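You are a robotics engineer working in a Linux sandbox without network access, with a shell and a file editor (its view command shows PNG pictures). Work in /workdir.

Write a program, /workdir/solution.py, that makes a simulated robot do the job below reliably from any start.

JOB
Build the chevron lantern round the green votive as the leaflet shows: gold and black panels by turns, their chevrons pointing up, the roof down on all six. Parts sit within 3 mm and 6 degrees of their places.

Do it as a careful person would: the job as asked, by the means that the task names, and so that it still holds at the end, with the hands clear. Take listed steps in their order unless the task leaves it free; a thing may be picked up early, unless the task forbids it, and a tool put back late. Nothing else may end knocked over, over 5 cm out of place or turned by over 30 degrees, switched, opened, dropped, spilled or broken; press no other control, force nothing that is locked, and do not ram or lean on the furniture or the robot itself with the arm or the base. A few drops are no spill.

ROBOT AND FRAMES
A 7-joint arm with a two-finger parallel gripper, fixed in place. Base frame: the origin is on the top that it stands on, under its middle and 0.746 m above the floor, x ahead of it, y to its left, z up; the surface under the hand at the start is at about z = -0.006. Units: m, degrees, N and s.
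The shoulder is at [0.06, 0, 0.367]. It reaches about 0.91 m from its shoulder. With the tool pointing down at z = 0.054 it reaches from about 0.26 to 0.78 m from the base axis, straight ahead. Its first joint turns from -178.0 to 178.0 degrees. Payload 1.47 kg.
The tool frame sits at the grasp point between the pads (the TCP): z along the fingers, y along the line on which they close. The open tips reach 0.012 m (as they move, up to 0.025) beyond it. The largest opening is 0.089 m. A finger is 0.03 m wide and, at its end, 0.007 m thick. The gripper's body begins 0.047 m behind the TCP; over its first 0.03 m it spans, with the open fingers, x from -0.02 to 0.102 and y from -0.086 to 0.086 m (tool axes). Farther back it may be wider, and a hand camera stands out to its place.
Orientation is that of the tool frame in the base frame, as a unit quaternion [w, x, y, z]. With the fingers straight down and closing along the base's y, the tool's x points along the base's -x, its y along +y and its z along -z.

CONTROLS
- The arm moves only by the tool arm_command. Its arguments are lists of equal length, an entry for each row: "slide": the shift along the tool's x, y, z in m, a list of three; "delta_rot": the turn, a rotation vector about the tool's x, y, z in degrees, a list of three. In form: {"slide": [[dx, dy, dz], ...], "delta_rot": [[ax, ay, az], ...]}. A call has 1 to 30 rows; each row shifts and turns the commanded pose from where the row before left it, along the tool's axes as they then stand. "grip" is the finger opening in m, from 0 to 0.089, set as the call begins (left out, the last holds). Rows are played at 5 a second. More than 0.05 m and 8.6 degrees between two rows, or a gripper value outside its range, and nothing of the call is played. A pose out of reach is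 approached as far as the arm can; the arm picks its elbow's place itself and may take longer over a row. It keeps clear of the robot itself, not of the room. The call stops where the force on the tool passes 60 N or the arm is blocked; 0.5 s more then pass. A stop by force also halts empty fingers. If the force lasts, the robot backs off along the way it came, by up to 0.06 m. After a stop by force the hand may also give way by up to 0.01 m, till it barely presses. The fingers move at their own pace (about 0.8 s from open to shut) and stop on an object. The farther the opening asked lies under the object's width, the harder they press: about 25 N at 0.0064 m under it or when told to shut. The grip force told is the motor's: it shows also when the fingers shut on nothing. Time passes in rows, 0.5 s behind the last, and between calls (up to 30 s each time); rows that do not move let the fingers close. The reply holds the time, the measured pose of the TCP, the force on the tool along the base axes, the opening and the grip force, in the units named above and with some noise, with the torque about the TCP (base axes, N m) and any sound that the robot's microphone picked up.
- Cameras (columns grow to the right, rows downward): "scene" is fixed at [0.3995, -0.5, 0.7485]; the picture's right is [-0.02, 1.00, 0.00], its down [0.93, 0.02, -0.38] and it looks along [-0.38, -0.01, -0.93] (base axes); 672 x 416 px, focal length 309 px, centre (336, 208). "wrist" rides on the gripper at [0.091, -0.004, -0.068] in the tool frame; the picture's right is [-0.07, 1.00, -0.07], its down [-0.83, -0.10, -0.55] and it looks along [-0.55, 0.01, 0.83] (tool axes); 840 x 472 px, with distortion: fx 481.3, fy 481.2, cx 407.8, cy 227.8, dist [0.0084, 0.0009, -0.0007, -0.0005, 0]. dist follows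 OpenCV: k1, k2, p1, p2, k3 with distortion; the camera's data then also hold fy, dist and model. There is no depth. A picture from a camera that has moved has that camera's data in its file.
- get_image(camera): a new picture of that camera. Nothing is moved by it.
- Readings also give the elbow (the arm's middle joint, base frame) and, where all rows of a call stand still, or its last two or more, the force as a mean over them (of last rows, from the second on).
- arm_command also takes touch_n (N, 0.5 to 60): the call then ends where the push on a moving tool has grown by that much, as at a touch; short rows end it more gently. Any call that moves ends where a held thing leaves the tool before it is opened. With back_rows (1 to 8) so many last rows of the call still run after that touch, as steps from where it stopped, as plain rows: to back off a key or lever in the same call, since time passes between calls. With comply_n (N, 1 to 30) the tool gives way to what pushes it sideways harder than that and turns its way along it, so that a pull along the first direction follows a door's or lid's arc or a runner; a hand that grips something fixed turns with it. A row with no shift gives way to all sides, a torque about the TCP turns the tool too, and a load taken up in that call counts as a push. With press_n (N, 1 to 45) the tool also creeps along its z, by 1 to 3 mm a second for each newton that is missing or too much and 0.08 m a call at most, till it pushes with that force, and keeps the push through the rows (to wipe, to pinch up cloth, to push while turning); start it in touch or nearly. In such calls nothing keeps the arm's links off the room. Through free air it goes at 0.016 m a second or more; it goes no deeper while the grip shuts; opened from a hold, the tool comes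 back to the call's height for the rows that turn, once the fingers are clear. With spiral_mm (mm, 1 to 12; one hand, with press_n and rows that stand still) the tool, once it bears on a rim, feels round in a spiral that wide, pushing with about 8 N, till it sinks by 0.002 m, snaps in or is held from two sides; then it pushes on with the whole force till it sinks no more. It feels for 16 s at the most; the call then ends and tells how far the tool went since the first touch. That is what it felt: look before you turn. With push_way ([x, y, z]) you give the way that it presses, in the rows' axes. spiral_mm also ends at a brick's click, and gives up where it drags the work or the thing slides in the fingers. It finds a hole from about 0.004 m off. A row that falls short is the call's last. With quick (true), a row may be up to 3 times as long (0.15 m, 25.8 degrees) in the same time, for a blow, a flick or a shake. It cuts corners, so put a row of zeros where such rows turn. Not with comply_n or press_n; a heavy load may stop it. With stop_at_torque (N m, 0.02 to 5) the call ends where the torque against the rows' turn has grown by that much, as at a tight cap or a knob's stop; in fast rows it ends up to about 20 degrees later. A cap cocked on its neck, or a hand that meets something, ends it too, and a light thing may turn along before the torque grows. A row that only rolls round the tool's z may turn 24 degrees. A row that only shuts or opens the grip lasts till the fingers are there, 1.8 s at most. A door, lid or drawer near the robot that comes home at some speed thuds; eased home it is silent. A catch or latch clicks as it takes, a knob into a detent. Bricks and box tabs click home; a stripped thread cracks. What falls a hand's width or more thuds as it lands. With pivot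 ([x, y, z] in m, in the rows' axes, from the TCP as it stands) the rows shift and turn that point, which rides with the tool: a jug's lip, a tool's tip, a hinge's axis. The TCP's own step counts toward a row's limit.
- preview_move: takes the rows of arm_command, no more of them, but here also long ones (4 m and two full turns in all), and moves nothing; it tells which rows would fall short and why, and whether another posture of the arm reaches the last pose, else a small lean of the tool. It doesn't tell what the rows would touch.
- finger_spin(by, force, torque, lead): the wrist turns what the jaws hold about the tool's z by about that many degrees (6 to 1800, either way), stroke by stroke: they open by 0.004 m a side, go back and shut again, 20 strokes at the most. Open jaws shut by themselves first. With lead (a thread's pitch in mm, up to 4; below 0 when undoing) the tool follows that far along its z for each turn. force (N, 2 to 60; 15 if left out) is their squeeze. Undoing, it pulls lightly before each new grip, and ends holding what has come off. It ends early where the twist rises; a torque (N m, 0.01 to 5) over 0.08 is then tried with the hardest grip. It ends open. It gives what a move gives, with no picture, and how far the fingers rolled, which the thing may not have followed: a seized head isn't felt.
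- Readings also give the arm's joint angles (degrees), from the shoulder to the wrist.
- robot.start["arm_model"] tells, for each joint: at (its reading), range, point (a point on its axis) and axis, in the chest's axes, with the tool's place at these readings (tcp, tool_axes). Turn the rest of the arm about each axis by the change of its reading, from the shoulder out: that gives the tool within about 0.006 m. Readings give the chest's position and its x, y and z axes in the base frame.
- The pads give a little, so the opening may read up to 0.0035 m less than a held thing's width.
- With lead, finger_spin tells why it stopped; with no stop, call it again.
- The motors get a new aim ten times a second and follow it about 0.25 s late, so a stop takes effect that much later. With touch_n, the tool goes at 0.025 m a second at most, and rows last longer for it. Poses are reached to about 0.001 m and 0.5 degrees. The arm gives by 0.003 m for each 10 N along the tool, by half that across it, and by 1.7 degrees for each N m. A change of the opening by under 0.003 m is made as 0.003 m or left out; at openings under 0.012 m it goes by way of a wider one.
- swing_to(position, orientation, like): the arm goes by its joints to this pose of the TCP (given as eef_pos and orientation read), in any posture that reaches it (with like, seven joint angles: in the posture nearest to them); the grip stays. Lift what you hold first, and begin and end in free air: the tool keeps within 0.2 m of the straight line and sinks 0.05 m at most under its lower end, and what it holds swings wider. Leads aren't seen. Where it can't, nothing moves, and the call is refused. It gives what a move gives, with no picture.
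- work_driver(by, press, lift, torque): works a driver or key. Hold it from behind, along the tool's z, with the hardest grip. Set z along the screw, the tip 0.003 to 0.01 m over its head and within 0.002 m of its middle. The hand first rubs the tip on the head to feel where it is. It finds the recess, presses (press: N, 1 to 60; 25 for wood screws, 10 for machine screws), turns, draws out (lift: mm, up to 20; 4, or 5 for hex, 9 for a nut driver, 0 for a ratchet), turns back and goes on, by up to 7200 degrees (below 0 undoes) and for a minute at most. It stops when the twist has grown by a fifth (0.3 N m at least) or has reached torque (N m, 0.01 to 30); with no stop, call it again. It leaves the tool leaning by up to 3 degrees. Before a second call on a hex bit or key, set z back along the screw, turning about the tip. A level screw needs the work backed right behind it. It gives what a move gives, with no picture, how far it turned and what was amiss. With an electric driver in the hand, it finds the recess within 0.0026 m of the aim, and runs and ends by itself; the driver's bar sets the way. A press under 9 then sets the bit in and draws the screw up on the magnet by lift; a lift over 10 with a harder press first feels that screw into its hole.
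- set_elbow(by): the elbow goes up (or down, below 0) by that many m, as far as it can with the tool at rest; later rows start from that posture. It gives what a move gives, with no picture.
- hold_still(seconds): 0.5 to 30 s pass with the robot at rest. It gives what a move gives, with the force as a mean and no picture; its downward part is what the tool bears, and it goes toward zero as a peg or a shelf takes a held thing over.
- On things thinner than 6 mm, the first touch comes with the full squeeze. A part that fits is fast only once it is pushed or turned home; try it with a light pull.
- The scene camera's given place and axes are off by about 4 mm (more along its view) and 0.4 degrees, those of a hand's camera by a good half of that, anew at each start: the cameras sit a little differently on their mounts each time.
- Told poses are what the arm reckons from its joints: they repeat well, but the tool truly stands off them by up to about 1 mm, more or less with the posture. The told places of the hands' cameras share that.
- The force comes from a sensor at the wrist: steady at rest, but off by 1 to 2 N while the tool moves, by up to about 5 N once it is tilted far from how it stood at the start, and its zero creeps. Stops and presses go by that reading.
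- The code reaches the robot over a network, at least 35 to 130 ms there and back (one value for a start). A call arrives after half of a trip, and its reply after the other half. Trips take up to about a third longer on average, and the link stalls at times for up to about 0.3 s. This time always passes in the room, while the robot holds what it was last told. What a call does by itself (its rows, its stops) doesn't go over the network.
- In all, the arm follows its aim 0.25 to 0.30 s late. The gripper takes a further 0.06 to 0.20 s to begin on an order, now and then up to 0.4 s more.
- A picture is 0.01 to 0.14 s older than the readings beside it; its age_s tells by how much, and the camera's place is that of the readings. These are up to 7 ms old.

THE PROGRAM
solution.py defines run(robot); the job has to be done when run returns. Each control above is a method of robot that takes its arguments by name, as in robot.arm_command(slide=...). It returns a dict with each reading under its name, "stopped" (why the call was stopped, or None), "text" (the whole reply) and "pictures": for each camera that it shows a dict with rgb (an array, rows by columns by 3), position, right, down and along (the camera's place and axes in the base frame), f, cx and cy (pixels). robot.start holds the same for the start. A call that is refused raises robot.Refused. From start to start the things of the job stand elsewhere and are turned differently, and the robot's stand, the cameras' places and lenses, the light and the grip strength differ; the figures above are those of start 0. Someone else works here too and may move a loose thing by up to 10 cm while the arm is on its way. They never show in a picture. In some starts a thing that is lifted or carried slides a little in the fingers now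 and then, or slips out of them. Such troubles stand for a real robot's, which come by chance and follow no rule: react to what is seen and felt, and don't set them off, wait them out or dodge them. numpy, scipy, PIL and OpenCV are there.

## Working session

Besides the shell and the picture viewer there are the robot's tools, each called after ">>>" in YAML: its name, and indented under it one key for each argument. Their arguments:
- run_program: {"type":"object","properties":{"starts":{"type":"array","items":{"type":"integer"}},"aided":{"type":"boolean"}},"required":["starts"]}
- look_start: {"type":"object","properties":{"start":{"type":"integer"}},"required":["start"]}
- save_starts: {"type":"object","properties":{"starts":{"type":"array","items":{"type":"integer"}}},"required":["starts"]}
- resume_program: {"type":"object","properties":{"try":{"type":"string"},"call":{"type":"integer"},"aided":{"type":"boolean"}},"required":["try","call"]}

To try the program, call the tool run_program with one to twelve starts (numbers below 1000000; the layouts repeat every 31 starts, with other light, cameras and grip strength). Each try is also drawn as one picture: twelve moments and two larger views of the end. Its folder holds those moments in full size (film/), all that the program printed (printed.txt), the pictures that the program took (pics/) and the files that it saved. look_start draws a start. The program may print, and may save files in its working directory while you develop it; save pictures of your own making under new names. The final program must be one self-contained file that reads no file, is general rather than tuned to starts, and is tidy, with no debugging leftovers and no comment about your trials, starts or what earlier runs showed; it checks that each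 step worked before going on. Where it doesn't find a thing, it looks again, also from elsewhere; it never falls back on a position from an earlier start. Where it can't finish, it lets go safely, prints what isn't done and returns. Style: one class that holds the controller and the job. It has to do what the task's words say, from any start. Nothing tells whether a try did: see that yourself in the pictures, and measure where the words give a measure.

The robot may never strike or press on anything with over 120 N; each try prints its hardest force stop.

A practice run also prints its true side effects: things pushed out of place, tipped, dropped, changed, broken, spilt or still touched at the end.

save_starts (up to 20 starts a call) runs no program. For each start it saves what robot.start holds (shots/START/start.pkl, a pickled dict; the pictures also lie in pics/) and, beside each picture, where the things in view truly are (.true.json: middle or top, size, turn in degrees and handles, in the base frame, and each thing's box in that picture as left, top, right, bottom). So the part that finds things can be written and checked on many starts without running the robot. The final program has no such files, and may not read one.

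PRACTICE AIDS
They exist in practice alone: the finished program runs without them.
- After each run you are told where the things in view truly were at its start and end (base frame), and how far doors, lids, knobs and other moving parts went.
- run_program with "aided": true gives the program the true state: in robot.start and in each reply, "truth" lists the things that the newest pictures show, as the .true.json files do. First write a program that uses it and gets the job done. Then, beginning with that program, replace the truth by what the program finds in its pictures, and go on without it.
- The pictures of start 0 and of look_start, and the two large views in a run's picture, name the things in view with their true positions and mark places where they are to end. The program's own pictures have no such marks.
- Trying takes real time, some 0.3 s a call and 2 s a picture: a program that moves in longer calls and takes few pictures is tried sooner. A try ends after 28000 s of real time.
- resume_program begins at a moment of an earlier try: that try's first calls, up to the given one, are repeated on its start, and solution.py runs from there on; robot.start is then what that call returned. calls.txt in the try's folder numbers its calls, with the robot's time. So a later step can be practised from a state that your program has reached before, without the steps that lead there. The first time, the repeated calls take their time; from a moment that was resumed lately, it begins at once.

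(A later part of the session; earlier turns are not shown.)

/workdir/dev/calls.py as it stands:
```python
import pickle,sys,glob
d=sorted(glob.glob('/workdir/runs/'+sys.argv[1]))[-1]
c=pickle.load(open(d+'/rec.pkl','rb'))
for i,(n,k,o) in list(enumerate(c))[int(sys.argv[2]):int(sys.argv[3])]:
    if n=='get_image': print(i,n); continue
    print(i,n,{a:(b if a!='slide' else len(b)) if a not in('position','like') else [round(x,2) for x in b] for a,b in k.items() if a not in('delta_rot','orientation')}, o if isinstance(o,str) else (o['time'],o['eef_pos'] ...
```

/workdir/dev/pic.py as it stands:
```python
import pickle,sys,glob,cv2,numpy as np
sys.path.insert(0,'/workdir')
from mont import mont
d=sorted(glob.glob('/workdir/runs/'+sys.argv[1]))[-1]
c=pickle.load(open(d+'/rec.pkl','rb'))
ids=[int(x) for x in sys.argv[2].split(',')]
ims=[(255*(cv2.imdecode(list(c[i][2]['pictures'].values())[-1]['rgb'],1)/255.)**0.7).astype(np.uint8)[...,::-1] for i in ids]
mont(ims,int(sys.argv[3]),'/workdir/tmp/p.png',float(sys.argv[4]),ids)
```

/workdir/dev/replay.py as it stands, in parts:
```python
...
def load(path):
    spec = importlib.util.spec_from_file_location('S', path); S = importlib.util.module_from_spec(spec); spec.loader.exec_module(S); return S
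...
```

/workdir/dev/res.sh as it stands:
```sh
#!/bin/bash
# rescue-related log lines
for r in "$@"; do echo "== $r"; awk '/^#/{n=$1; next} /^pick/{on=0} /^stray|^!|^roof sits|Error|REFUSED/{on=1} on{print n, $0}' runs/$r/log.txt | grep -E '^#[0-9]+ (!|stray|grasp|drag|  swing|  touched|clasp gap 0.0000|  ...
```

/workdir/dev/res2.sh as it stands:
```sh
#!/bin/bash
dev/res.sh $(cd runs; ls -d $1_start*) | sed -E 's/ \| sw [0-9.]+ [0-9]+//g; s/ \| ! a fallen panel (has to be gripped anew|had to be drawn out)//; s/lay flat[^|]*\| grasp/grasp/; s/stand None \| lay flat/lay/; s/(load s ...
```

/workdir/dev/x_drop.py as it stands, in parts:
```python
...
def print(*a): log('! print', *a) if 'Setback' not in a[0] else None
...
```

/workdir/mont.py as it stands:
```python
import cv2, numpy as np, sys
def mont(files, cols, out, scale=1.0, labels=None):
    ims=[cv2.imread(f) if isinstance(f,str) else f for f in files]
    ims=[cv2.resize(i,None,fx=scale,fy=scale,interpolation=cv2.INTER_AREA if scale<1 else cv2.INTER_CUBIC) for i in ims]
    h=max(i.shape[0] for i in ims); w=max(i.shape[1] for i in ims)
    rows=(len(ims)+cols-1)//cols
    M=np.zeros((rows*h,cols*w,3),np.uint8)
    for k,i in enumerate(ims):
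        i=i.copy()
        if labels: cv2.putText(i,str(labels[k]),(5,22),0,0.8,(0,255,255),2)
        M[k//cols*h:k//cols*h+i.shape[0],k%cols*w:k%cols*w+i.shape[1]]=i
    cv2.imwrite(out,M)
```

>>> run_program:
  starts: [0,1,8,9,15,17,19,23]
  aided: true

```text
start 0: the program ran to its end; ended at 885 s after 424 calls; force stops 0; side effects: none; picture: runs/025_start0/film.png
truly, at the start (base frame, m): green votive middle [0.17, -0.257, 0.028], turned 17.0 degrees; gold chevron panel middle [0.35, -0.455, 0.06], turned 164.0 degrees; black chevron panel middle [0.416, -0.535, 0.06], turned 164.0 degrees; gold chevron panel middle [0.334, -0.512, 0.06], turned 164.0 degrees; black chevron panel middle [0.4, -0.592, 0.06], turned 164.0 degrees; gold chevron panel middle [0.432, -0.478, 0.06], turned 164.0 degrees; black chevron panel middle [0.318, -0.569, 0.06], turned 164.0 degrees; lantern roof middle [-0.086, -0.379, 0.027], turned 25.0 degrees; lantern base middle [0.207, -0.43, 0.005], turned 140.0 degrees; lantern leaflet middle [0.052, -0.7, 0.12], turned 142.0 degrees; panel holder middle [0.376, -0.521, 0.006], turned 164.0 degrees
truly, at the end (base frame, m): green votive middle [0.209, -0.427, 0.038], turned 13.0 degrees; gold chevron panel middle [0.256, -0.435, 0.06], turned 80.0 degrees; black chevron panel middle [0.226, -0.476, 0.06], turned 20.0 degrees; gold chevron panel middle [0.176, -0.464, 0.06], turned 140.0 degrees; black chevron panel middle [0.159, -0.418, 0.06], turned 80.0 degrees; gold chevron panel middle [0.191, -0.38, 0.06], turned -160.0 degrees; black chevron panel middle [0.24, -0.39, 0.06], turned 140.0 degrees; lantern roof middle [-0.086, -0.379, 0.027], turned 25.0 degrees; lantern base middle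 [0.208, -0.427, 0.005], turned 140.0 degrees; panel holder middle [0.376, -0.521, 0.006], turned 165.0 degrees; lantern leaflet middle [0.052, -0.7, 0.12], turned 142.0 degrees; pump stem middle [0.412, -0.772, 0.079], turned 137.0 degrees

start 1: the program ran to its end; ended at 923 s after 418 calls; force stops 0; side effects: gem head1 tipped; gem head1 was pushed out of place; picture: runs/025_start1/film.png
truly, at the start (base frame, m): green votive middle [0.057, -0.659, 0.027], turned 50.0 degrees; gold chevron panel middle [0.07, -0.212, 0.058], turned -79.0 degrees; black chevron panel middle [0.128, -0.201, 0.058], turned -79.0 degrees; gold chevron panel middle [0.145, -0.286, 0.058], turned -79.0 degrees; black chevron panel middle [0.187, -0.189, 0.058], turned -79.0 degrees; gold chevron panel middle [0.086, -0.297, 0.058], turned -79.0 degrees; black chevron panel middle [0.203, -0.274, 0.058], turned -79.0 degrees; lantern roof middle [0.244, -0.731, 0.026], turned -16.0 degrees; lantern leaflet middle [0.434, -0.447, 0.118], turned -100.0 degrees; panel holder middle [0.134, -0.244, 0.004], turned -79.0 degrees; lantern base middle [0.134, -0.492, 0.004], turned -113.0 degrees; pump stem middle [0.315, -0.071, 0.071], turned -99.0 degrees; pump stem middle [0.324, -0.008, 0.071], turned -99.0 degrees; pump head middle [0.178, -0.076, 0.003], turned -109.0 degrees; pump holder middle [0.32, -0.04, 0.021], turned -99.0 degrees
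truly, at the end (base frame, m): green votive middle [0.134, -0.492, 0.037], turned 64.0 degrees; gold chevron panel middle [0.18, -0.51, 0.058], turned -112.0 degrees; black chevron panel middle [0.14, -0.542, 0.058], turned 8.0 degrees; gold chevron panel middle [0.095, -0.522, 0.058], turned 128.0 degrees; black chevron panel middle [0.142, -0.11, 0.007], turned -168.0 degrees; gold chevron panel middle [0.128, -0.443, 0.058], turned 8.0 degrees; black chevron panel middle [0.087, -0.472, 0.058], turned -112.0 degrees; lantern roof middle [0.244, -0.731, 0.026], turned -16.0 degrees; lantern base middle [0.134, -0.492, 0.004], turned -112.0 degrees; lantern leaflet middle [0.434, -0.447, 0.118], turned -100.0 degrees; panel holder middle [0.134, -0.244, 0.004], turned -79.0 degrees

start 8: the program ran to its end; ended at 452 s after 202 calls; force stops 0; side effects: none; picture: runs/025_start8/film.png
truly, at the start (base frame, m): green votive middle [0.664, -0.062, 0.027], turned -147.0 degrees; gold chevron panel middle [0.343, 0.086, 0.055], turned -27.0 degrees; black chevron panel middle [0.319, 0.039, 0.055], turned -27.0 degrees; gold chevron panel middle [0.251, 0.073, 0.055], turned -27.0 degrees; black chevron panel middle [0.228, 0.026, 0.055], turned -27.0 degrees; gold chevron panel middle [0.296, -0.008, 0.055], turned -27.0 degrees; black chevron panel middle [0.274, 0.12, 0.055], turned -27.0 degrees; lantern roof middle [0.751, 0.078, 0.026], turned -44.0 degrees; lantern base middle [0.517, 0.016, 0.007], turned -43.0 degrees; panel holder middle [0.284, 0.054, 0.007], turned -27.0 degrees; lantern leaflet middle [0.504, 0.363, 0.126], turned -15.0 degrees
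truly, at the end (base frame, m): green votive middle [0.514, 0.017, 0.036], turned -144.0 degrees; gold chevron panel middle [0.5, 0.061, 0.055], turned 18.0 degrees; black chevron panel middle [0.469, 0.027, 0.055], turned 78.0 degrees; gold chevron panel middle [0.558, 0.007, 0.055], turned 78.0 degrees; black chevron panel middle [0.544, 0.048, 0.055], turned -42.0 degrees; gold chevron panel middle [0.483, -0.018, 0.055], turned -42.0 degrees; black chevron panel middle [0.528, -0.026, 0.055], turned 18.0 degrees; lantern roof middle [0.751, 0.078, 0.026], turned -44.0 degrees; lantern base middle [0.514, 0.016, 0.007], turned -42.0 degrees; panel holder middle [0.284, 0.054, 0.007], turned -27.0 degrees; lantern leaflet middle [0.504, 0.363, 0.126], turned -15.0 degrees

start 9: the program ran to its end; ended at 583 s after 298 calls; force stops 0; side effects: none; picture: runs/025_start9/film.png
truly, at the start (base frame, m): green votive middle [0.449, -0.255, 0.022], turned -138.0 degrees; gold chevron panel middle [0.332, -0.054, 0.05], turned -49.0 degrees; black chevron panel middle [0.282, 0.005, 0.05], turned -49.0 degrees; gold chevron panel middle [0.373, -0.019, 0.05], turned -49.0 degrees; black chevron panel middle [0.322, 0.039, 0.05], turned -49.0 degrees; gold chevron panel middle [0.292, -0.089, 0.05], turned -49.0 degrees; black chevron panel middle [0.242, -0.03, 0.05], turned -49.0 degrees; lantern roof middle [0.724, -0.119, 0.021], turned -96.0 degrees; panel holder middle [0.305, -0.026, 0.002], turned -49.0 degrees; lantern base middle [0.506, -0.103, 0.001], turned -36.0 degrees
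truly, at the end (base frame, m): green votive middle [0.507, -0.103, 0.031], turned -118.0 degrees; gold chevron panel middle [0.479, -0.139, 0.05], turned -37.0 degrees; black chevron panel middle [0.523, -0.144, 0.05], turned 23.0 degrees; gold chevron panel middle [0.487, -0.06, 0.05], turned 23.0 degrees; black chevron panel middle [0.462, -0.098, 0.05], turned 83.0 degrees; gold chevron panel middle [0.549, -0.109, 0.05], turned -97.0 degrees; black chevron panel middle [0.533, -0.067, 0.05], turned -37.0 degrees; lantern roof middle [0.724, -0.119, 0.021], turned -96.0 degrees; lantern base middle [0.506, -0.103, 0.001], turned -37.0 degrees; panel holder middle [0.306, -0.027, 0.002], turned -50.0 degrees; lantern leaflet middle [0.733, 0.158, 0.116], turned -30.0 degrees; pump stem middle [0.258, 0.236, 0.079], turned -49.0 degrees

start 15: the program ran to its end; ended at 1337 s after 700 calls; force stops 0; side effects: gem head1 was pushed out of place; picture: runs/025_start15/film.png
truly, at the start (base frame, m): green votive middle [0.379, 0.294, 0.026], turned 136.0 degrees; gold chevron panel middle [0.713, 0.117, 0.056], turned 179.0 degrees; black chevron panel middle [0.714, 0.175, 0.056], turned 179.0 degrees; gold chevron panel middle [0.628, 0.062, 0.056], turned 179.0 degrees; black chevron panel middle [0.711, 0.06, 0.056], turned 179.0 degrees; gold chevron panel middle [0.63, 0.176, 0.056], turned 179.0 degrees; black chevron panel middle [0.629, 0.119, 0.056], turned 179.0 degrees; lantern roof middle [0.228, 0.139, 0.025], turned 168.0 degrees; lantern base middle [0.448, 0.12, 0.004], turned -135.0 degrees; lantern leaflet middle [0.519, -0.195, 0.122], turned 173.0 degrees; panel holder middle [0.671, 0.121, 0.004], turned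 179.0 degrees
truly, at the end (base frame, m): green votive middle [0.449, 0.12, 0.036], turned 111.0 degrees; gold chevron panel middle [0.412, 0.155, 0.056], turned -135.0 degrees; black chevron panel middle [0.401, 0.107, 0.056], turned -75.0 degrees; gold chevron panel middle [0.494, 0.133, 0.056], turned 105.0 degrees; black chevron panel middle [0.482, 0.085, 0.056], turned -135.0 degrees; gold chevron panel middle [0.436, 0.072, 0.056], turned 166.0 degrees; black chevron panel middle [0.461, 0.168, 0.056], turned -15.0 degrees; lantern roof middle [0.228, 0.139, 0.025], turned 168.0 degrees; lantern base middle [0.448, 0.12, 0.004], turned -135.0 degrees; panel holder middle [0.675, 0.121, 0.004], turned 179.0 degrees; lantern leaflet middle [0.519, -0.195, 0.122], turned 173.0 degrees; pump stem middle [0.831, -0.053, 0.072], turned 141.0 degrees; pump head middle [0.821, 0.04, 0.004], turned -72.0 degrees; pump holder middle [0.857, -0.073, 0.022], turned 141.0 degrees; pump stem middle [0.881, -0.093, 0.072], turned 141.0 degrees

start 17: the program ran to its end; ended at 866 s after 391 calls; force stops 0; side effects: none; picture: runs/025_start17/film.png
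truly, at the start (base frame, m): green votive middle [0.313, -0.229, 0.024], turned -51.0 degrees; gold chevron panel middle [0.425, -0.52, 0.051], turned 149.0 degrees; black chevron panel middle [0.399, -0.564, 0.051], turned 149.0 degrees; gold chevron panel middle [0.335, -0.525, 0.051], turned 149.0 degrees; black chevron panel middle [0.361, -0.482, 0.051], turned 149.0 degrees; gold chevron panel middle [0.309, -0.569, 0.051], turned 149.0 degrees; black chevron panel middle [0.373, -0.607, 0.051], turned 149.0 degrees; lantern roof middle [0.174, -0.233, 0.023], turned 94.0 degrees; lantern leaflet middle [-0.01, -0.474, 0.117], turned 105.0 degrees; lantern base middle [0.244, -0.393, 0.004], turned 150.0 degrees; panel holder middle [0.368, -0.543, 0.004], turned 149.0 degrees; pump stem middle [0.251, -0.771, 0.069], turned 122.0 degrees; pump head middle [0.369, -0.722, 0.005], turned 135.0 degrees; pump holder middle [0.267, -0.797, 0.022], turned 122.0 degrees
truly, at the end (base frame, m): green votive middle [0.243, -0.391, 0.032], turned -74.0 degrees; gold chevron panel middle [0.307, -0.456, -0.005], turned -36.0 degrees; black chevron panel middle [0.264, -0.427, 0.051], turned 30.0 degrees; gold chevron panel middle [0.222, -0.354, 0.051], turned 30.0 degrees; black chevron panel middle [0.266, -0.353, 0.051], turned 150.0 degrees; gold chevron panel middle [0.222, -0.427, 0.051], turned 150.0 degrees; black chevron panel middle [0.199, -0.391, 0.051], turned 90.0 degrees; lantern roof middle [0.174, -0.233, 0.023], turned 94.0 degrees; lantern base middle [0.243, -0.39, 0.004], turned 150.0 degrees; lantern leaflet middle [-0.01, -0.474, 0.117], turned 105.0 degrees; panel holder middle [0.367, -0.542, 0.004], turned 150.0 degrees

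start 19: the program ran to its end; ended at 507 s after 256 calls; force stops 0; side effects: none; picture: runs/025_start19/film.png
truly, at the start (base frame, m): green votive middle [0.438, 0.127, 0.032], turned 88.0 degrees; gold chevron panel middle [0.624, -0.222, 0.063], turned 150.0 degrees; black chevron panel middle [0.654, -0.171, 0.063], turned 150.0 degrees; gold chevron panel middle [0.58, -0.128, 0.063], turned 150.0 degrees; black chevron panel middle [0.61, -0.078, 0.063], turned 150.0 degrees; gold chevron panel middle [0.551, -0.179, 0.063], turned 150.0 degrees; black chevron panel middle [0.683, -0.121, 0.063], turned 150.0 degrees; lantern roof middle [0.239, 0.083, 0.031], turned 47.0 degrees; lantern leaflet middle [0.333, -0.321, 0.134], turned 142.0 degrees; lantern base middle [0.371, -0.053, 0.009], turned 110.0 degrees
truly, at the end (base frame, m): green votive middle [0.371, -0.054, 0.042], turned 60.0 degrees; gold chevron panel middle [0.418, -0.036, 0.063], turned 110.0 degrees; black chevron panel middle [0.409, -0.085, 0.063], turned -129.0 degrees; gold chevron panel middle [0.333, -0.022, 0.063], turned -130.0 degrees; black chevron panel middle [0.378, -0.004, 0.063], turned 171.0 degrees; gold chevron panel middle [0.361, -0.104, 0.063], turned 170.0 degrees; black chevron panel middle [0.323, -0.071, 0.063], turned 110.0 degrees; lantern roof middle [0.239, 0.083, 0.031], turned 47.0 degrees; lantern base middle [0.37, -0.054, 0.009], turned 110.0 degrees; panel holder middle [0.618, -0.147, 0.01], turned 150.0 degrees; lantern leaflet middle [0.333, -0.321, 0.134], turned 142.0 degrees

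start 23: the program ran to its end; ended at 590 s after 315 calls; force stops 0; side effects: none; picture: runs/025_start23/film.png
truly, at the start (base frame, m): green votive middle [0.541, -0.503, 0.027], turned -174.0 degrees; gold chevron panel middle [0.232, -0.223, 0.055], turned -65.0 degrees; black chevron panel middle [0.2, -0.154, 0.055], turned -65.0 degrees; gold chevron panel middle [0.327, -0.178, 0.055], turned -65.0 degrees; black chevron panel middle [0.247, -0.132, 0.055], turned -65.0 degrees; gold chevron panel middle [0.294, -0.109, 0.055], turned -65.0 degrees; black chevron panel middle [0.279, -0.2, 0.055], turned -65.0 degrees; lantern roof middle [0.614, -0.385, 0.026], turned -178.0 degrees; lantern base middle [0.43, -0.284, 0.007], turned -62.0 degrees; lantern leaflet middle [0.635, -0.016, 0.122], turned -51.0 degrees; panel holder middle [0.261, -0.167, 0.007], turned -65.0 degrees; pump stem middle [0.311, 0.122, 0.084], turned -50.0 degrees
truly, at the end (base frame, m): green votive middle [0.429, -0.283, 0.036], turned -165.0 degrees; gold chevron panel middle [0.39, -0.304, 0.055], turned -61.0 degrees; black chevron panel middle [0.469, -0.261, 0.055], turned -62.0 degrees; gold chevron panel middle [0.431, -0.239, 0.055], turned -2.0 degrees; black chevron panel middle [0.428, -0.326, 0.055], turned -2.0 degrees; gold chevron panel middle [0.466, -0.305, 0.055], turned -122.0 degrees; black chevron panel middle [0.391, -0.259, 0.055], turned 59.0 degrees; lantern roof middle [0.614, -0.385, 0.026], turned -178.0 degrees; lantern base middle [0.429, -0.282, 0.007], turned -62.0 degrees; panel holder middle [0.254, -0.166, 0.007], turned -63.0 degrees; lantern leaflet middle [0.635, -0.016, 0.122], turned -51.0 degrees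; pump stem middle [0.311, 0.122, 0.084], turned -50.0 degrees
```

```bash
cd /workdir && dev/res2.sh 025
```

```text
== 025_start0
36 ! practice drop 0
58 stray tilt 103 sup 0.95 [ 0.516 -0.494 0.009] roll -0
64 grasp edge lean 2 twist 31 then 105
79 load sup 0.92 | lay 1 90 [ 0.29 -0.24 -0.01] lean 14
113 stray tilt 89 sup 0.96 [ 0.283 -0.243 -0.004] roll -0 | grasp edge lean 45 twist 91 then 45
130 load sup 0.94 | stand ('holder', 0, 'lean 45 twist 124')
146 load sup 0.98 | slid 1.7
177 ! practice drop 1
196 stray tilt 90 sup 0.94 [ 0.223 -0.532 -0.004] roll 1 | ! no grasp
222 stray tilt 89 sup 0.92 [ 0.223 -0.532 -0.004] roll -1 | ! no grasp
248 stray tilt 90 sup 0.93 [ 0.222 -0.532 -0.004] roll -0 | ! no grasp | drag lean 0 twist -12 [-0.016 -0.058 0. ]
273 stray tilt 90 sup 0.87 [ 0.208 -0.59 -0.004] roll -1 | grasp edge lean 0 twist 76 then 90
289 load sup 0.98 | lay 1 0 [ 0.35 -0.27 -0.01] lean 0
318 stray tilt 90 sup 0.95 [ 0.343 -0.264 -0.004] roll -1 | grasp edge lean 45 twist 0 then 45
331 load sup 0.95 | stand ('holder', 3, 'lean 45 twist 131')
349 load sup 0.98 | slid 1.9
424 ! print The lantern is built.
== 025_start1
54 ! practice drop 1
75 stray tilt 90 sup 0.97 [ 0.081 -0.373 -0.007] roll -1
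81 grasp edge lean 35 twist -74 then 55
94 stand ('base', 2, 'lean 55 twist 126') | REFUSED | ! the arm stopped: row 21 (row 21: joint 5, 6 at its end (1 is at the shoulder); | REFUSED
143 stray tilt 89 sup 0.98 [ 0.019 -0.433 -0.007] roll 0 | grasp edge lean 35 twist 2 then 55
156 stand ('base', 2, 'lean 55 twist 126') | REFUSED
175 slid 3.0
193 ! insertion failed ('base', 4) [ -0.77 -0.01 -13.83 0.2 0.3 0.01]
201 slid 2.7
229 ! practice drop 4
248 stray tilt 103 sup 0.71 [ 0.142 -0.109 0.006] roll -0 | ! no grasp
274 stray tilt 103 sup 0.73 [ 0.142 -0.109 0.006] roll 0 | ! no grasp | ! no panel is left that can be taken
288 stray tilt 102 sup 0.76 [ 0.142 -0.109 0.006] roll 0 | ! no grasp | ! no panel is left that can be taken
302 stray tilt 103 sup 0.75 [ 0.142 -0.109 0.006] roll -0 | ! no grasp | ! no panel is left that can be taken
316 stray tilt 103 sup 0.75 [ 0.142 -0.109 0.006] roll 0 | ! no grasp | ! no panel is left that can be taken
330 stray tilt 102 sup 0.76 [ 0.142 -0.109 0.006] roll 0 | ! no grasp | ! no panel is left that can be taken
344 stray tilt 103 sup 0.76 [ 0.142 -0.109 0.006] roll 0 | ! no grasp | ! no panel is left that can be taken
358 stray tilt 103 sup 0.75 [ 0.142 -0.109 0.006] roll 0 | ! no grasp | ! no panel is left that can be taken
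372 stray tilt 102 sup 0.76 [ 0.142 -0.109 0.006] roll -0 | ! no grasp | ! no panel is left that can be taken
386 stray tilt 103 sup 0.76 [ 0.142 -0.109 0.006] roll 0 | ! no grasp | ! no panel is left that can be taken
400 stray tilt 103 sup 0.77 [ 0.142 -0.109 0.006] roll -0 | ! no grasp | ! no panel is left that can be taken
414 stray tilt 103 sup 0.76 [ 0.142 -0.109 0.006] roll 0 | ! no grasp | ! no panel is left that can be taken | ! print Not done: setting the panels, putting on the roof
== 025_start15
68 ! practice drop 2
89 stray tilt 90 sup 0.97 [ 0.531 0.061 -0.005] roll -0
95 ! no grasp
121 stray tilt 90 sup 0.97 [ 0.531 0.061 -0.004] roll -1 | grasp edge lean 10 twist 24 then 80
135 load sup 0.97 | lay 1 90 [ 0.3 0.34 -0.01] lean 10
169 stray tilt 89 sup 0.99 [ 0.305 0.342 -0.004] roll 1 | grasp edge lean 50 twist 91 then 40
186 load sup 0.98 | stand ('holder', 3, 'lean 38 twist 70')
202 load sup 0.99 | slid 1.5 | ! insertion failed ('holder', 3) [1.08 0.21 0.84 0.09 4.22 0.36]
210 load sup 0.99 | slid 1.4 | ! insertion failed ('holder', 3) [ 1.26 0.04 0.96 -0.02 4.01 -0.15]
218 load sup 1.00 | slid 1.7
264 ! practice drop 4
283 stray tilt 101 sup 0.84 [0.799 0.112 0.008] roll 3 | grasp edge lean 13 twist 5 then 115
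294 load sup 0.93 | lay 1 90 [ 0.3 0.34 -0.01] lean 25
325 stray tilt 90 sup 0.99 [ 0.306 0.341 -0.005] roll 0 | grasp edge lean 45 twist 94 then 45
342 load sup 0.92 | stand ('holder', 4, 'lean 45 twist 74')
359 load sup 0.99 | slid 1.8 | ! insertion failed ('holder', 4) [ 0.7 -0.17 0.53 0.05 4.55 -0.28]
367 load sup 0.98 | slid 1.7 | ! insertion failed ('holder', 4) [ 1.05 -0.66 0.59 -0.18 4.06 -0.54]
375 load sup 0.99 | slid 1.7 | ! insertion failed ('holder', 4) [ 1.84 0.95 1.49 -0.1 4.62 0.13]
383 load sup 0.98 | slid 2.0 | ! insertion failed ('holder', 4) [ 1.41 -1.84 1.13 -0.16 3.81 -0.39]
391 load sup 0.98 | slid 2.0 | ! insertion failed ('holder', 4) [ 1.91 2.8 1.72 0.06 4.75 -0.32]
399 load sup 0.99 | slid 2.1 | ! insertion failed ('holder', 4) [ 1.85 -2.66 2.34 -0.07 5.27 -0.3 ] | ! a panel does not go into its slot
433 stray tilt 90 sup 0.98 [ 0.303 0.344 -0.005] roll -0 | grasp edge lean 45 twist 89 then 45
450 load sup 0.88 | stand ('holder', 4, 'lean 45 twist 74')
468 load sup 0.99 | slid 1.4 | ! insertion failed ('holder', 4) [ 0.8 -0.16 -0. -0.04 4.1 -0.17]
476 load sup 1.00 | slid 1.5 | ! insertion failed ('holder', 4) [ 1.21 0.05 0.41 0.22 4.01 -0.3 ]
484 load sup 0.99 | slid 3.9 | ! insertion failed ('holder', 4) [ 2.7 0.7 1.5 -0.16 3.64 -0.18]
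492 load sup 1.00 | slid 1.8 | ! insertion failed ('holder', 4) [ 2.02 -1.38 1.43 -0.11 4.73 0.02]
500 load sup 0.99 | slid 4.3 | ! insertion failed ('holder', 4) [ 5.09 2.37 2.93 -0.05 3.6 0.09]
508 load sup 1.00 | slid 1.9 | ! insertion failed ('holder', 4) [ 3.53 -2.83 2.32 -0.65 3.87 -0.17] | ! a panel does not go into its slot | ! lost 1016.9 [0.3693 0.336 0.0754]
538 stray tilt 90 sup 0.99 [ 0.401 0.32 -0.005] roll 0 | grasp edge lean 35 twist -78 then 55
551 stand ('holder', 5, 'lean 55 twist -101')
567 slid -5.5 | ! insertion failed ('holder', 5) [ 0.32 -0.37 -16.27 -0.12 0.07 -0.08]
575 slid 0.4 | ! insertion failed ('holder', 5) [ 1.67 -0.23 -0.07 0.02 3.91 -0.27]
583 slid 0.6 | ! insertion failed ('holder', 5) [ 2.29 1.06 0.81 -0.03 4.75 -0.07]
591 slid 3.0 | ! insertion failed ('holder', 5) [ 1.89 -0.91 0.37 0.13 3.81 -0.3 ]
599 slid 1.1 | ! insertion failed ('holder', 5) [ 3.37 2.61 1.81 -0.25 4.67 -0.39]
607 slid 4.3 | ! insertion failed ('holder', 5) [ 6.56 -1.68 1.64 0.04 2.76 -0.03] | ! a panel does not go into its slot
642 stray tilt 89 sup 0.98 [ 0.401 0.321 -0.005] roll 1 | grasp edge lean 45 twist 102 then 45
659 load sup 0.88 | stand ('base', 5, 'lean 45 twist 50')
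674 load sup 0.97 | slid -0.2
700 ! print The lantern is built.
== 025_start17
36 ! practice drop 0
57 stray tilt 90 sup 0.95 [ 0.308 -0.456 -0.004] roll -0
63 ! no grasp
89 stray tilt 89 sup 0.99 [ 0.308 -0.456 -0.003] roll 0 | ! no grasp
115 stray tilt 90 sup 0.98 [ 0.308 -0.456 -0.003] roll 0 | ! no grasp
141 stray tilt 90 sup 0.99 [ 0.307 -0.456 -0.003] roll 0 | ! no grasp
167 stray tilt 90 sup 0.98 [ 0.307 -0.456 -0.003] roll 1 | ! no grasp
193 stray tilt 89 sup 0.99 [ 0.307 -0.456 -0.004] roll 1 | ! no grasp
219 stray tilt 90 sup 0.98 [ 0.307 -0.456 -0.003] roll 1 | ! no grasp | ! no panel is left that can be taken
233 stray tilt 90 sup 0.99 [ 0.307 -0.456 -0.003] roll 1 | ! no grasp | ! no panel is left that can be taken
247 stray tilt 90 sup 0.99 [ 0.307 -0.456 -0.003] roll 0 | ! no grasp | ! no panel is left that can be taken
261 stray tilt 90 sup 0.99 [ 0.307 -0.456 -0.003] roll 0 | ! no grasp | ! no panel is left that can be taken
275 stray tilt 90 sup 0.99 [ 0.307 -0.456 -0.004] roll 0 | ! no grasp | ! no panel is left that can be taken
289 stray tilt 90 sup 0.98 [ 0.307 -0.456 -0.003] roll 1 | ! no grasp | ! no panel is left that can be taken
303 stray tilt 90 sup 0.99 [ 0.307 -0.456 -0.003] roll 1 | ! no grasp | ! no panel is left that can be taken
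317 stray tilt 90 sup 0.99 [ 0.307 -0.456 -0.003] roll -0 | ! no grasp | ! no panel is left that can be taken
331 stray tilt 90 sup 0.99 [ 0.307 -0.456 -0.003] roll -0 | ! no grasp | ! no panel is left that can be taken
345 stray tilt 90 sup 0.99 [ 0.307 -0.456 -0.003] roll 1 | ! no grasp | ! no panel is left that can be taken
359 stray tilt 90 sup 0.99 [ 0.307 -0.456 -0.003] roll 1 | ! no grasp | ! no panel is left that can be taken
373 stray tilt 90 sup 0.98 [ 0.307 -0.456 -0.003] roll 1 | ! no grasp | ! no panel is left that can be taken
387 stray tilt 90 sup 0.98 [ 0.307 -0.456 -0.003] roll 0 | ! no grasp | ! no panel is left that can be taken | ! print Not done: setting the panels, putting on the roof
== 025_start19
36 ! practice drop 0
57 stray tilt 104 sup 0.92 [ 0.591 -0.271 0.013] roll 0
63 grasp edge lean 4 twist 84 then 100
78 load sup 0.99 | lay 1 90 [ 0.46 0.13 -0. ] lean 10
110 stray tilt 89 sup 0.92 [ 0.459 0.131 -0.001] roll 1 | grasp edge lean 45 twist 91 then 45
127 load sup 0.94 | stand ('base', 4, 'lean 43 twist 24')
143 load sup 0.98 | slid 0.6
189 ! practice drop 3
208 stray tilt 5 sup 0.66 [ 0.682 -0.122 0.062] roll 0 | stray stands in ('holder', 0)
256 ! print The lantern is built.
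== 025_start23
52 ! practice drop 1
73 stray tilt 34 sup 0.87 [ 0.256 -0.213 0.057] roll -0
79 grasp edge lean 15 twist 72 then 20
95 stand ('base', 2, 'lean 20 twist 73')
107 slid -0.7
137 ! practice drop 3
156 stray tilt 89 sup 0.90 [ 0.328 -0.179 0.019] roll -0 | grasp edge lean 40 twist 54 then 50
169 stand ('holder', 1, 'lean 50 twist -115') | REFUSED | ! the arm stopped: row 12 (row 12: the arm would meet the robot's body; | REFUSED
218 stray tilt 89 sup 0.89 [ 0.325 -0.181 0.019] roll 0 | grasp edge lean 40 twist -126 then 50
229 load sup 0.93 | stand ('holder', 3, 'lean 50 twist 50')
249 load sup 0.90 | slid 1.3 | ! insertion failed ('holder', 3) [ 0.98 0.16 0.78 0.02 4.69 -0.16]
257 load sup 0.93 | slid 4.0
315 ! print The lantern is built.
== 025_start8
25 ! not there votive
82 ! practice drop 2
103 stray tilt 4 sup 0.82 [0.247 0.067 0.055] roll 0
109 stray stands in ('holder', 4)
145 ! practice drop 4
170 stray tilt 4 sup 0.68 [0.275 0.123 0.054] roll 0 | stray stands in ('holder', 3)
202 ! print The lantern is built.
== 025_start9
52 ! practice drop 1
73 stray tilt 89 sup 0.89 [ 0.37 -0.021 0.014] roll -0
79 grasp edge lean 40 twist 41 then 50
93 stand ('base', 2, 'lean 50 twist 74')
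109 slid -0.1
139 ! practice drop 3
158 stray tilt 104 sup 0.88 [0.355 0.08 0.005] roll -0 | grasp edge lean 0 twist 25 then 105
170 load sup 0.99 | lay 1 -90 [ 0.56 -0.33 -0.01] lean 14
200 stray tilt 90 sup 0.97 [ 0.561 -0.331 -0.009] roll 0 | grasp edge lean 45 twist -91 then 45
213 load sup 0.89 | stand ('holder', 0, 'lean 45 twist 41')
232 load sup 0.98 | slid 1.8 | ! insertion failed ('holder', 0) [ 1.33 0.02 1.06 -0.16 4.42 -0.29]
240 load sup 0.99 | slid 1.9
298 ! print The lantern is built.
```

```bash
cd /workdir && python3 dev/calls.py 025_start15 360 388 | grep -v get_image | cut -c1-200 | sed -E 's/\[[-0-9., ]{30,}\]//'; sed -n '/^#359/,/^#383/p' runs/025_start15/log.txt | cut -c1-170 | grep -v look
```

```text
360 arm_command {'slide': 2} (709.6, [0.6334, 0.1476, 0.1344], , [-0.3, 0.0, -0.4], 0.05) 
361 arm_command {'slide': 30, 'touch_n': 2.5} (715.4, [0.6341, 0.1481, 0.0975], , [-0.6, -0.1, 0.3], 0.05) 
362 arm_command {'slide': 8} (717.5, [0.6402, 0.1479, 0.0991], , [-1.3, 0.3, 0.3], 0.05) 
363 arm_command {'slide': 24, 'touch_n': 4} (718.8, [0.6389, 0.1473, 0.0983], , [-0.8, -0.2, -0.5], 0.05) 
364 arm_command {'slide': 4} (720.2, [0.6399, 0.1478, 0.1233], , [-0.2, -0.2, -0.5], 0.05) 
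365 swing_to {'position': [0.64, 0.15, 0.12], 'like': } (721.0, [0.6397, 0.1478, 0.1229], [29.3, 62.2, -2.6, 60.7, -33.3, 86.3, -51.4], [-0.3, 0.1, -0.7], 0
366 arm_command {'slide': 3} (722.2, [0.6317, 0.1475, 0.1383], , [0.0, -0.2, -0.8], 0.05) 
368 arm_command {'slide': 2} (725.4, [0.6338, 0.1477, 0.1389], , [-0.1, -0.2, -0.6], 0.05) 
369 arm_command {'slide': 30, 'touch_n': 2.5} (731.1, [0.6341, 0.1475, 0.1023], , [-0.2, 0.0, 0.3], 0.05) 
370 arm_command {'slide': 9} (733.5, [0.6407, 0.1478, 0.104], , [-1.3, 0.9, 0.0], 0.05) 
371 arm_command {'slide': 25, 'touch_n': 4} (735.1, [0.639, 0.1473, 0.1032], , [-2.2, -0.1, 0.7], 0.05) 
372 arm_command {'slide': 4} (736.5, [0.6392, 0.1478, 0.1278], , [-0.1, -0.2, -0.8], 0.05) 
373 swing_to {'position': [0.64, 0.15, 0.13], 'like': } (737.4, [0.64, 0.1475, 0.1277], [29.6, 61.7, -2.9, 61.0, -33.6, 86.5, -51.2], [-0.2, 0.2, -0.8], 0.0
374 arm_command {'slide': 10} (740.0, [0.6313, 0.1478, 0.143], , [0.1, 0.1, -0.7], 0.05) 
376 arm_command {'slide': 2} (743.2, [0.6322, 0.149, 0.1381], , [0.1, 0.0, -0.5], 0.05) 
377 arm_command {'slide': 30, 'touch_n': 2.5} (748.9, [0.6329, 0.1487, 0.1022], , [-0.5, -0.2, 0.0], 0.05) 
378 arm_command {'slide': 10} (751.5, [0.6414, 0.1491, 0.1043], , [-1.7, 0.7, 0.5], 0.05) 
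379 arm_command {'slide': 25, 'touch_n': 4} (752.9, [0.6404, 0.1487, 0.104], , [-2.0, 0.6, 0.9], 0.05) 
380 arm_command {'slide': 4} (754.2, [0.6413, 0.149, 0.1278], , [-0.1, 0.4, -0.6], 0.05) 
381 swing_to {'position': [0.64, 0.15, 0.13], 'like': } (755.1, [0.6415, 0.149, 0.1283], [29.7, 62.6, -2.9, 59.4, -33.5, 87.4, -51.5], [-0.3, 0.2, -0.4], 0.
382 arm_command {'slide': 10} (757.6, [0.6315, 0.1479, 0.1424], , [-0.1, 0.2, -0.6], 0.05) 
384 arm_command {'slide': 2} (760.9, [0.6323, 0.1468, 0.1382], , [-0.3, 0.2, -0.6], 0.05) 
385 arm_command {'slide': 30, 'touch_n': 2.5} (766.5, [0.633, 0.147, 0.1027], , [-0.1, 0.0, 0.5], 0.05) 
386 arm_command {'slide': 10} (769.1, [0.6414, 0.1471, 0.1043], , [-2.6, 0.3, 1.0], 0.05) 
387 arm_command {'slide': 25, 'touch_n': 4} (770.8, [0.6392, 0.1461, 0.1039], , [-3.7, 0.2, 2.4], 0.05) 
#359 wrist
  load [633.4 122.3 54.9] yaw -1.88 tilt 0.23 k 1.0452 sup 0.99 seen 0.74 rms 0.37 [-0.03 -0.25 -0.01 0.02 0.02 0.17]
  refit holder [672.5 121.4 -7.3] yaw 178.16 tilt 0.00 k 1.0452 sup 1.00 seen 0.19 rms 0.11 moved [ 2.93 -0.15 -0.08 0. 0. 0.22]
 slid 1.8 [-0.6 -0.1 0.3]
 down at [ 0.56 -0.16 14.42 0.05 4.55 -0.28] [-0.8 -0.2 -0.5] [ 29.2 65.1 -2.6 59.5 -33.3 85. -50.5]
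! insertion failed ('holder', 4) [ 0.7 -0.17 0.53 0.05 4.55 -0.28]
#367 wrist
  load [630.2 122.8 49.9] yaw -1.97 tilt 0.33 k 1.0452 sup 0.98 seen 0.76 rms 0.36 [-0.43 0.27 -4.99 0.18 0.29 0.08]
  refit holder [672.4 121.5 -7.3] yaw 178.11 tilt 0.00 k 1.0452 sup 1.00 seen 0.18 rms 0.17 moved [ 0.04 -0.11 -0.01 0. 0. -0.05]
 slid 1.7 [-0.2 0. 0.3]
 down at [ 0.93 -0.67 14.56 -0.18 4.06 -0.54] [-2.2 -0.1 0.7] [ 29.6 64.6 -3. 59.8 -33.4 85.3 -49.7]
! insertion failed ('holder', 4) [ 1.05 -0.66 0.59 -0.18 4.06 -0.54]
#375 wrist
  load [630.2 123. 54.7] yaw -1.88 tilt 0.33 k 1.0452 sup 0.99 seen 0.76 rms 0.36 [-0.04 0.21 0.01 0.16 0.03 0.03]
  refit holder [672.4 121.4 -7.3] yaw 178.12 tilt 0.00 k 1.0452 sup 1.00 seen 0.17 rms 0.14 moved [-0. 0.11 0.01 0. 0. 0.02]
 slid 1.7 [-0.5 -0.2 0. ]
 down at [ 1.7 0.94 15.48 -0.1 4.62 0.13] [-2. 0.6 0.9] [ 29.6 65.1 -2.8 58.8 -33.6 85.9 -50.6]
! insertion failed ('holder', 4) [ 1.84 0.95 1.49 -0.1 4.62 0.13]
#383 wrist
```

```bash
cd /workdir && cat > dev/refused.py <<'EOF'
import pickle,sys,numpy as np
np.set_printoptions(suppress=True,linewidth=200)
for r in sys.argv[1:]:
    c=pickle.load(open(f'runs/{r}/rec.pkl','rb')); n=0
    for i,(name,kw,o) in enumerate(c):
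        if isinstance(o,str):
            if n==0: print(r,i,'from',np.round(last['eef_pos'],2),np.round(last['joint angles']).astype(int))
            if n<2 or not isinstance(c[i+1][2],str): print('     to',np.round(kw['position'],2),np.round(kw['like']).astype(int))
            n+=1
        elif 'eef_pos' in o:
            if n: print('   then',name,np.round(o['joint angles']).astype(int),n)
            last=o; n=0
EOF
python3 dev/refused.py 025_start1 025_start23 024_start28 024_start30
```

```text
025_start1 107 from [ 0.05 -0.42  0.3 ] [-89 -23   4 158 -97  27 122]
     to [ 0.05 -0.43  0.3 ] [-125  -16   40  170    7  -32    9]
     to [ 0.06 -0.43  0.29] [-70  10 -40 167 -37 -66   6]
     to [ 0.07 -0.54  0.3 ] [-106   55    3   49   34  119 -136]
   then arm_command [  63  -77 -142   32 -165  -95   71] 7
025_start1 116 from [ 0.07 -0.51  0.29] [  61  -76 -130   32 -175  -96   77]
     to [ 0.07 -0.52  0.29] [  61  -76 -130   32 -175  -96   77]
   then arm_command [  60  -74 -129   35 -175  -95   77] 1
025_start1 118 from [ 0.07 -0.51  0.3 ] [  60  -74 -129   35 -175  -95   77]
     to [ 0.07 -0.52  0.3 ] [-112   28    3   95   46   89 -131]
     to [ 0.06 -0.5   0.3 ] [-108    7    2  121   49   62 -116]
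     to [ 0.05 -0.38  0.23] [-109    5    2  130   31   69   40]
   then arm_command [  80  -21 -173  103 -176  -47  163] 8
025_start1 168 from [ 0.02 -0.43  0.26] [-112   -1   13  170   -7  -44    2]
     to [ 0.03 -0.45  0.26] [ -93  -10   -5  151  119   24 -138]
     to [ 0.03 -0.47  0.26] [-108   -3    0  144   89   44 -131]
     to [ 0.07 -0.54  0.26] [-105   56    3   53   32  115 -139]
   then arm_command [  48  -93 -101   52  -37  106 -115] 6
025_start23 181 from [ 0.36 -0.17  0.29] [ -50  -29   -6  161   61   56 -119]
     to [ 0.35 -0.17  0.29] [-36 -46  -8 174  67  30 -99]
     to [ 0.35 -0.18  0.29] [-29 -45  -4 175  28  14 -36]
     to [ 0.29 -0.19  0.29] [-15  -1  -1 131 -30  92 150]
   then arm_command [-35 -41   0 175 -38  13  43] 8
025_start23 193 from [ 0.35 -0.19  0.3 ] [-22 -47 -12 171 -46  26  48]
     to [ 0.35 -0.19  0.3 ] [-34 -47   3 173 -25  20  33]
   then swing_to [-32 -36   0 168  -6  24   6] 1
024_start28 324 from [0.29 0.12 0.25] [-93  62 114 152 145 -42 -25]
     to [0.29 0.12 0.25] [  2 -46  -3 174  45  56  80]
     to [0.29 0.12 0.25] [ 12 -46  -1 171  29  53 100]
     to [0.28 0.12 0.24] [ 52  10  -1 130 -22  97 164]
   then arm_command [-93  62 114 152 145 -42 -25] 8
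024_start28 333 from [0.29 0.12 0.25] [-93  62 114 152 145 -42 -25]
     to [0.29 0.12 0.25] [  2 -46  -3 174  45  56  80]
     to [0.3  0.15 0.25] [ 18 -40  -1 169  31  49 100]
     to [0.29 0.31 0.24] [ 71  32  -2  97 -25 106 157]
   then arm_command [ 82  66 -31  68 176 -94 -39] 8
024_start28 344 from [0.29 0.3  0.22] [ 82  62 -30  71 174 -95 -40]
     to [0.29 0.3  0.25] [ 69  26  -1 103 -23 100 157]
     to [0.3  0.27 0.25] [ 63  13  -1 116 -19  87 155]
     to [0.29 0.12 0.25] [  2 -46  -3 174  45  56  80]
   then arm_command [-80  54  66 156 134  -6 -54] 8
024_start28 453 from [0.3  0.13 0.15] [ 24 -17  -4 172  60  25  68]
     to [0.29 0.12 0.15] [ 10 -18  -5 175  76  38  42]
   then arm_command [ -8  10   9 168 104  42   1] 1
024_start30 392 from [0.35 0.04 0.2 ] [  6 -32  -4 174  40  26 -83]
     to [0.35 0.04 0.2 ] [   1  -31   -7  176   72   30 -119]
     to [0.35 0.04 0.19] [ -14  -21   -7  175   88   48 -148]
   then arm_command [ -2 -44   0 171  30  42 -73] 2
```

```bash
cd /workdir && grep -E '^pick' runs/025_start17/log.txt; timeout 200 python3 dev/replay.py dev/sol_025.py 025_start17 next_move; ls tmp/st | grep 025; python3 dev/pic.py 025_start17 113,115 2 0.8
```

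```text
pick ('holder', 0) gold yellow 0.44
pick ('holder', 4) gold yellow 0.33
pick ('holder', 5) gold yellow 0.29
pick ('holder', 3) black yellow -0.11
pick ('holder', 2) black yellow 0.12
pick ('holder', 1) black yellow 0.05
pick ('holder', 0) black yellow -0.10
025_start17_next_move_032.pkl
025_start17_next_move_063.pklTraceback (most recent call last):
  File "/workdir/dev/replay.py", line 41, in <module>
    S.LanternBuilder(r).build()
    ~~~~~~~~~~~~~~~~~~~~~~~~~^^
  File "/workdir/dev/sol_025.py", line 1561, in build
    while steps and self.attempt(steps[0][0]):
                    ~~~~~~~~~~~~^^^^^^^^^^^^^
  File "/workdir/dev/sol_025.py", line 1548, in attempt
    step()
    ~~~~^^
  File "/workdir/dev/sol_025.py", line 1274, in place_panels
    source, key = self.next_move()
                  ~~~~~~~~~~~~~~^^
  File "/workdir/dev/replay.py", line 37, in w
    dump(S, ({k: v for k, v in vars(b).items() if k not in ('robot', 'reply')}, a), f'tmp/st/{run}_{m}_{r.i:03d}.pkl')
    ~~~~^^^^^^^^^^^^^^^^^^^^^^^^^^^^^^^^^^^^^^^^^^^^^^^^^^^^^^^^^^^^^^^^^^^^^^^^^^^^^^^^^^^^^^^^^^^^^^^^^^^^^^^^^^^^^^
  File "/workdir/dev/replay.py", line 12, in dump
    P(open(f, 'wb')).dump(obj)
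    ~~~~~~~~~~~~~~~~~~~~~^^^^^
_pickle.PicklingError: Can't pickle <function <lambda> at 0x7fe206f5c5e0>: import of module 'S' failed
```

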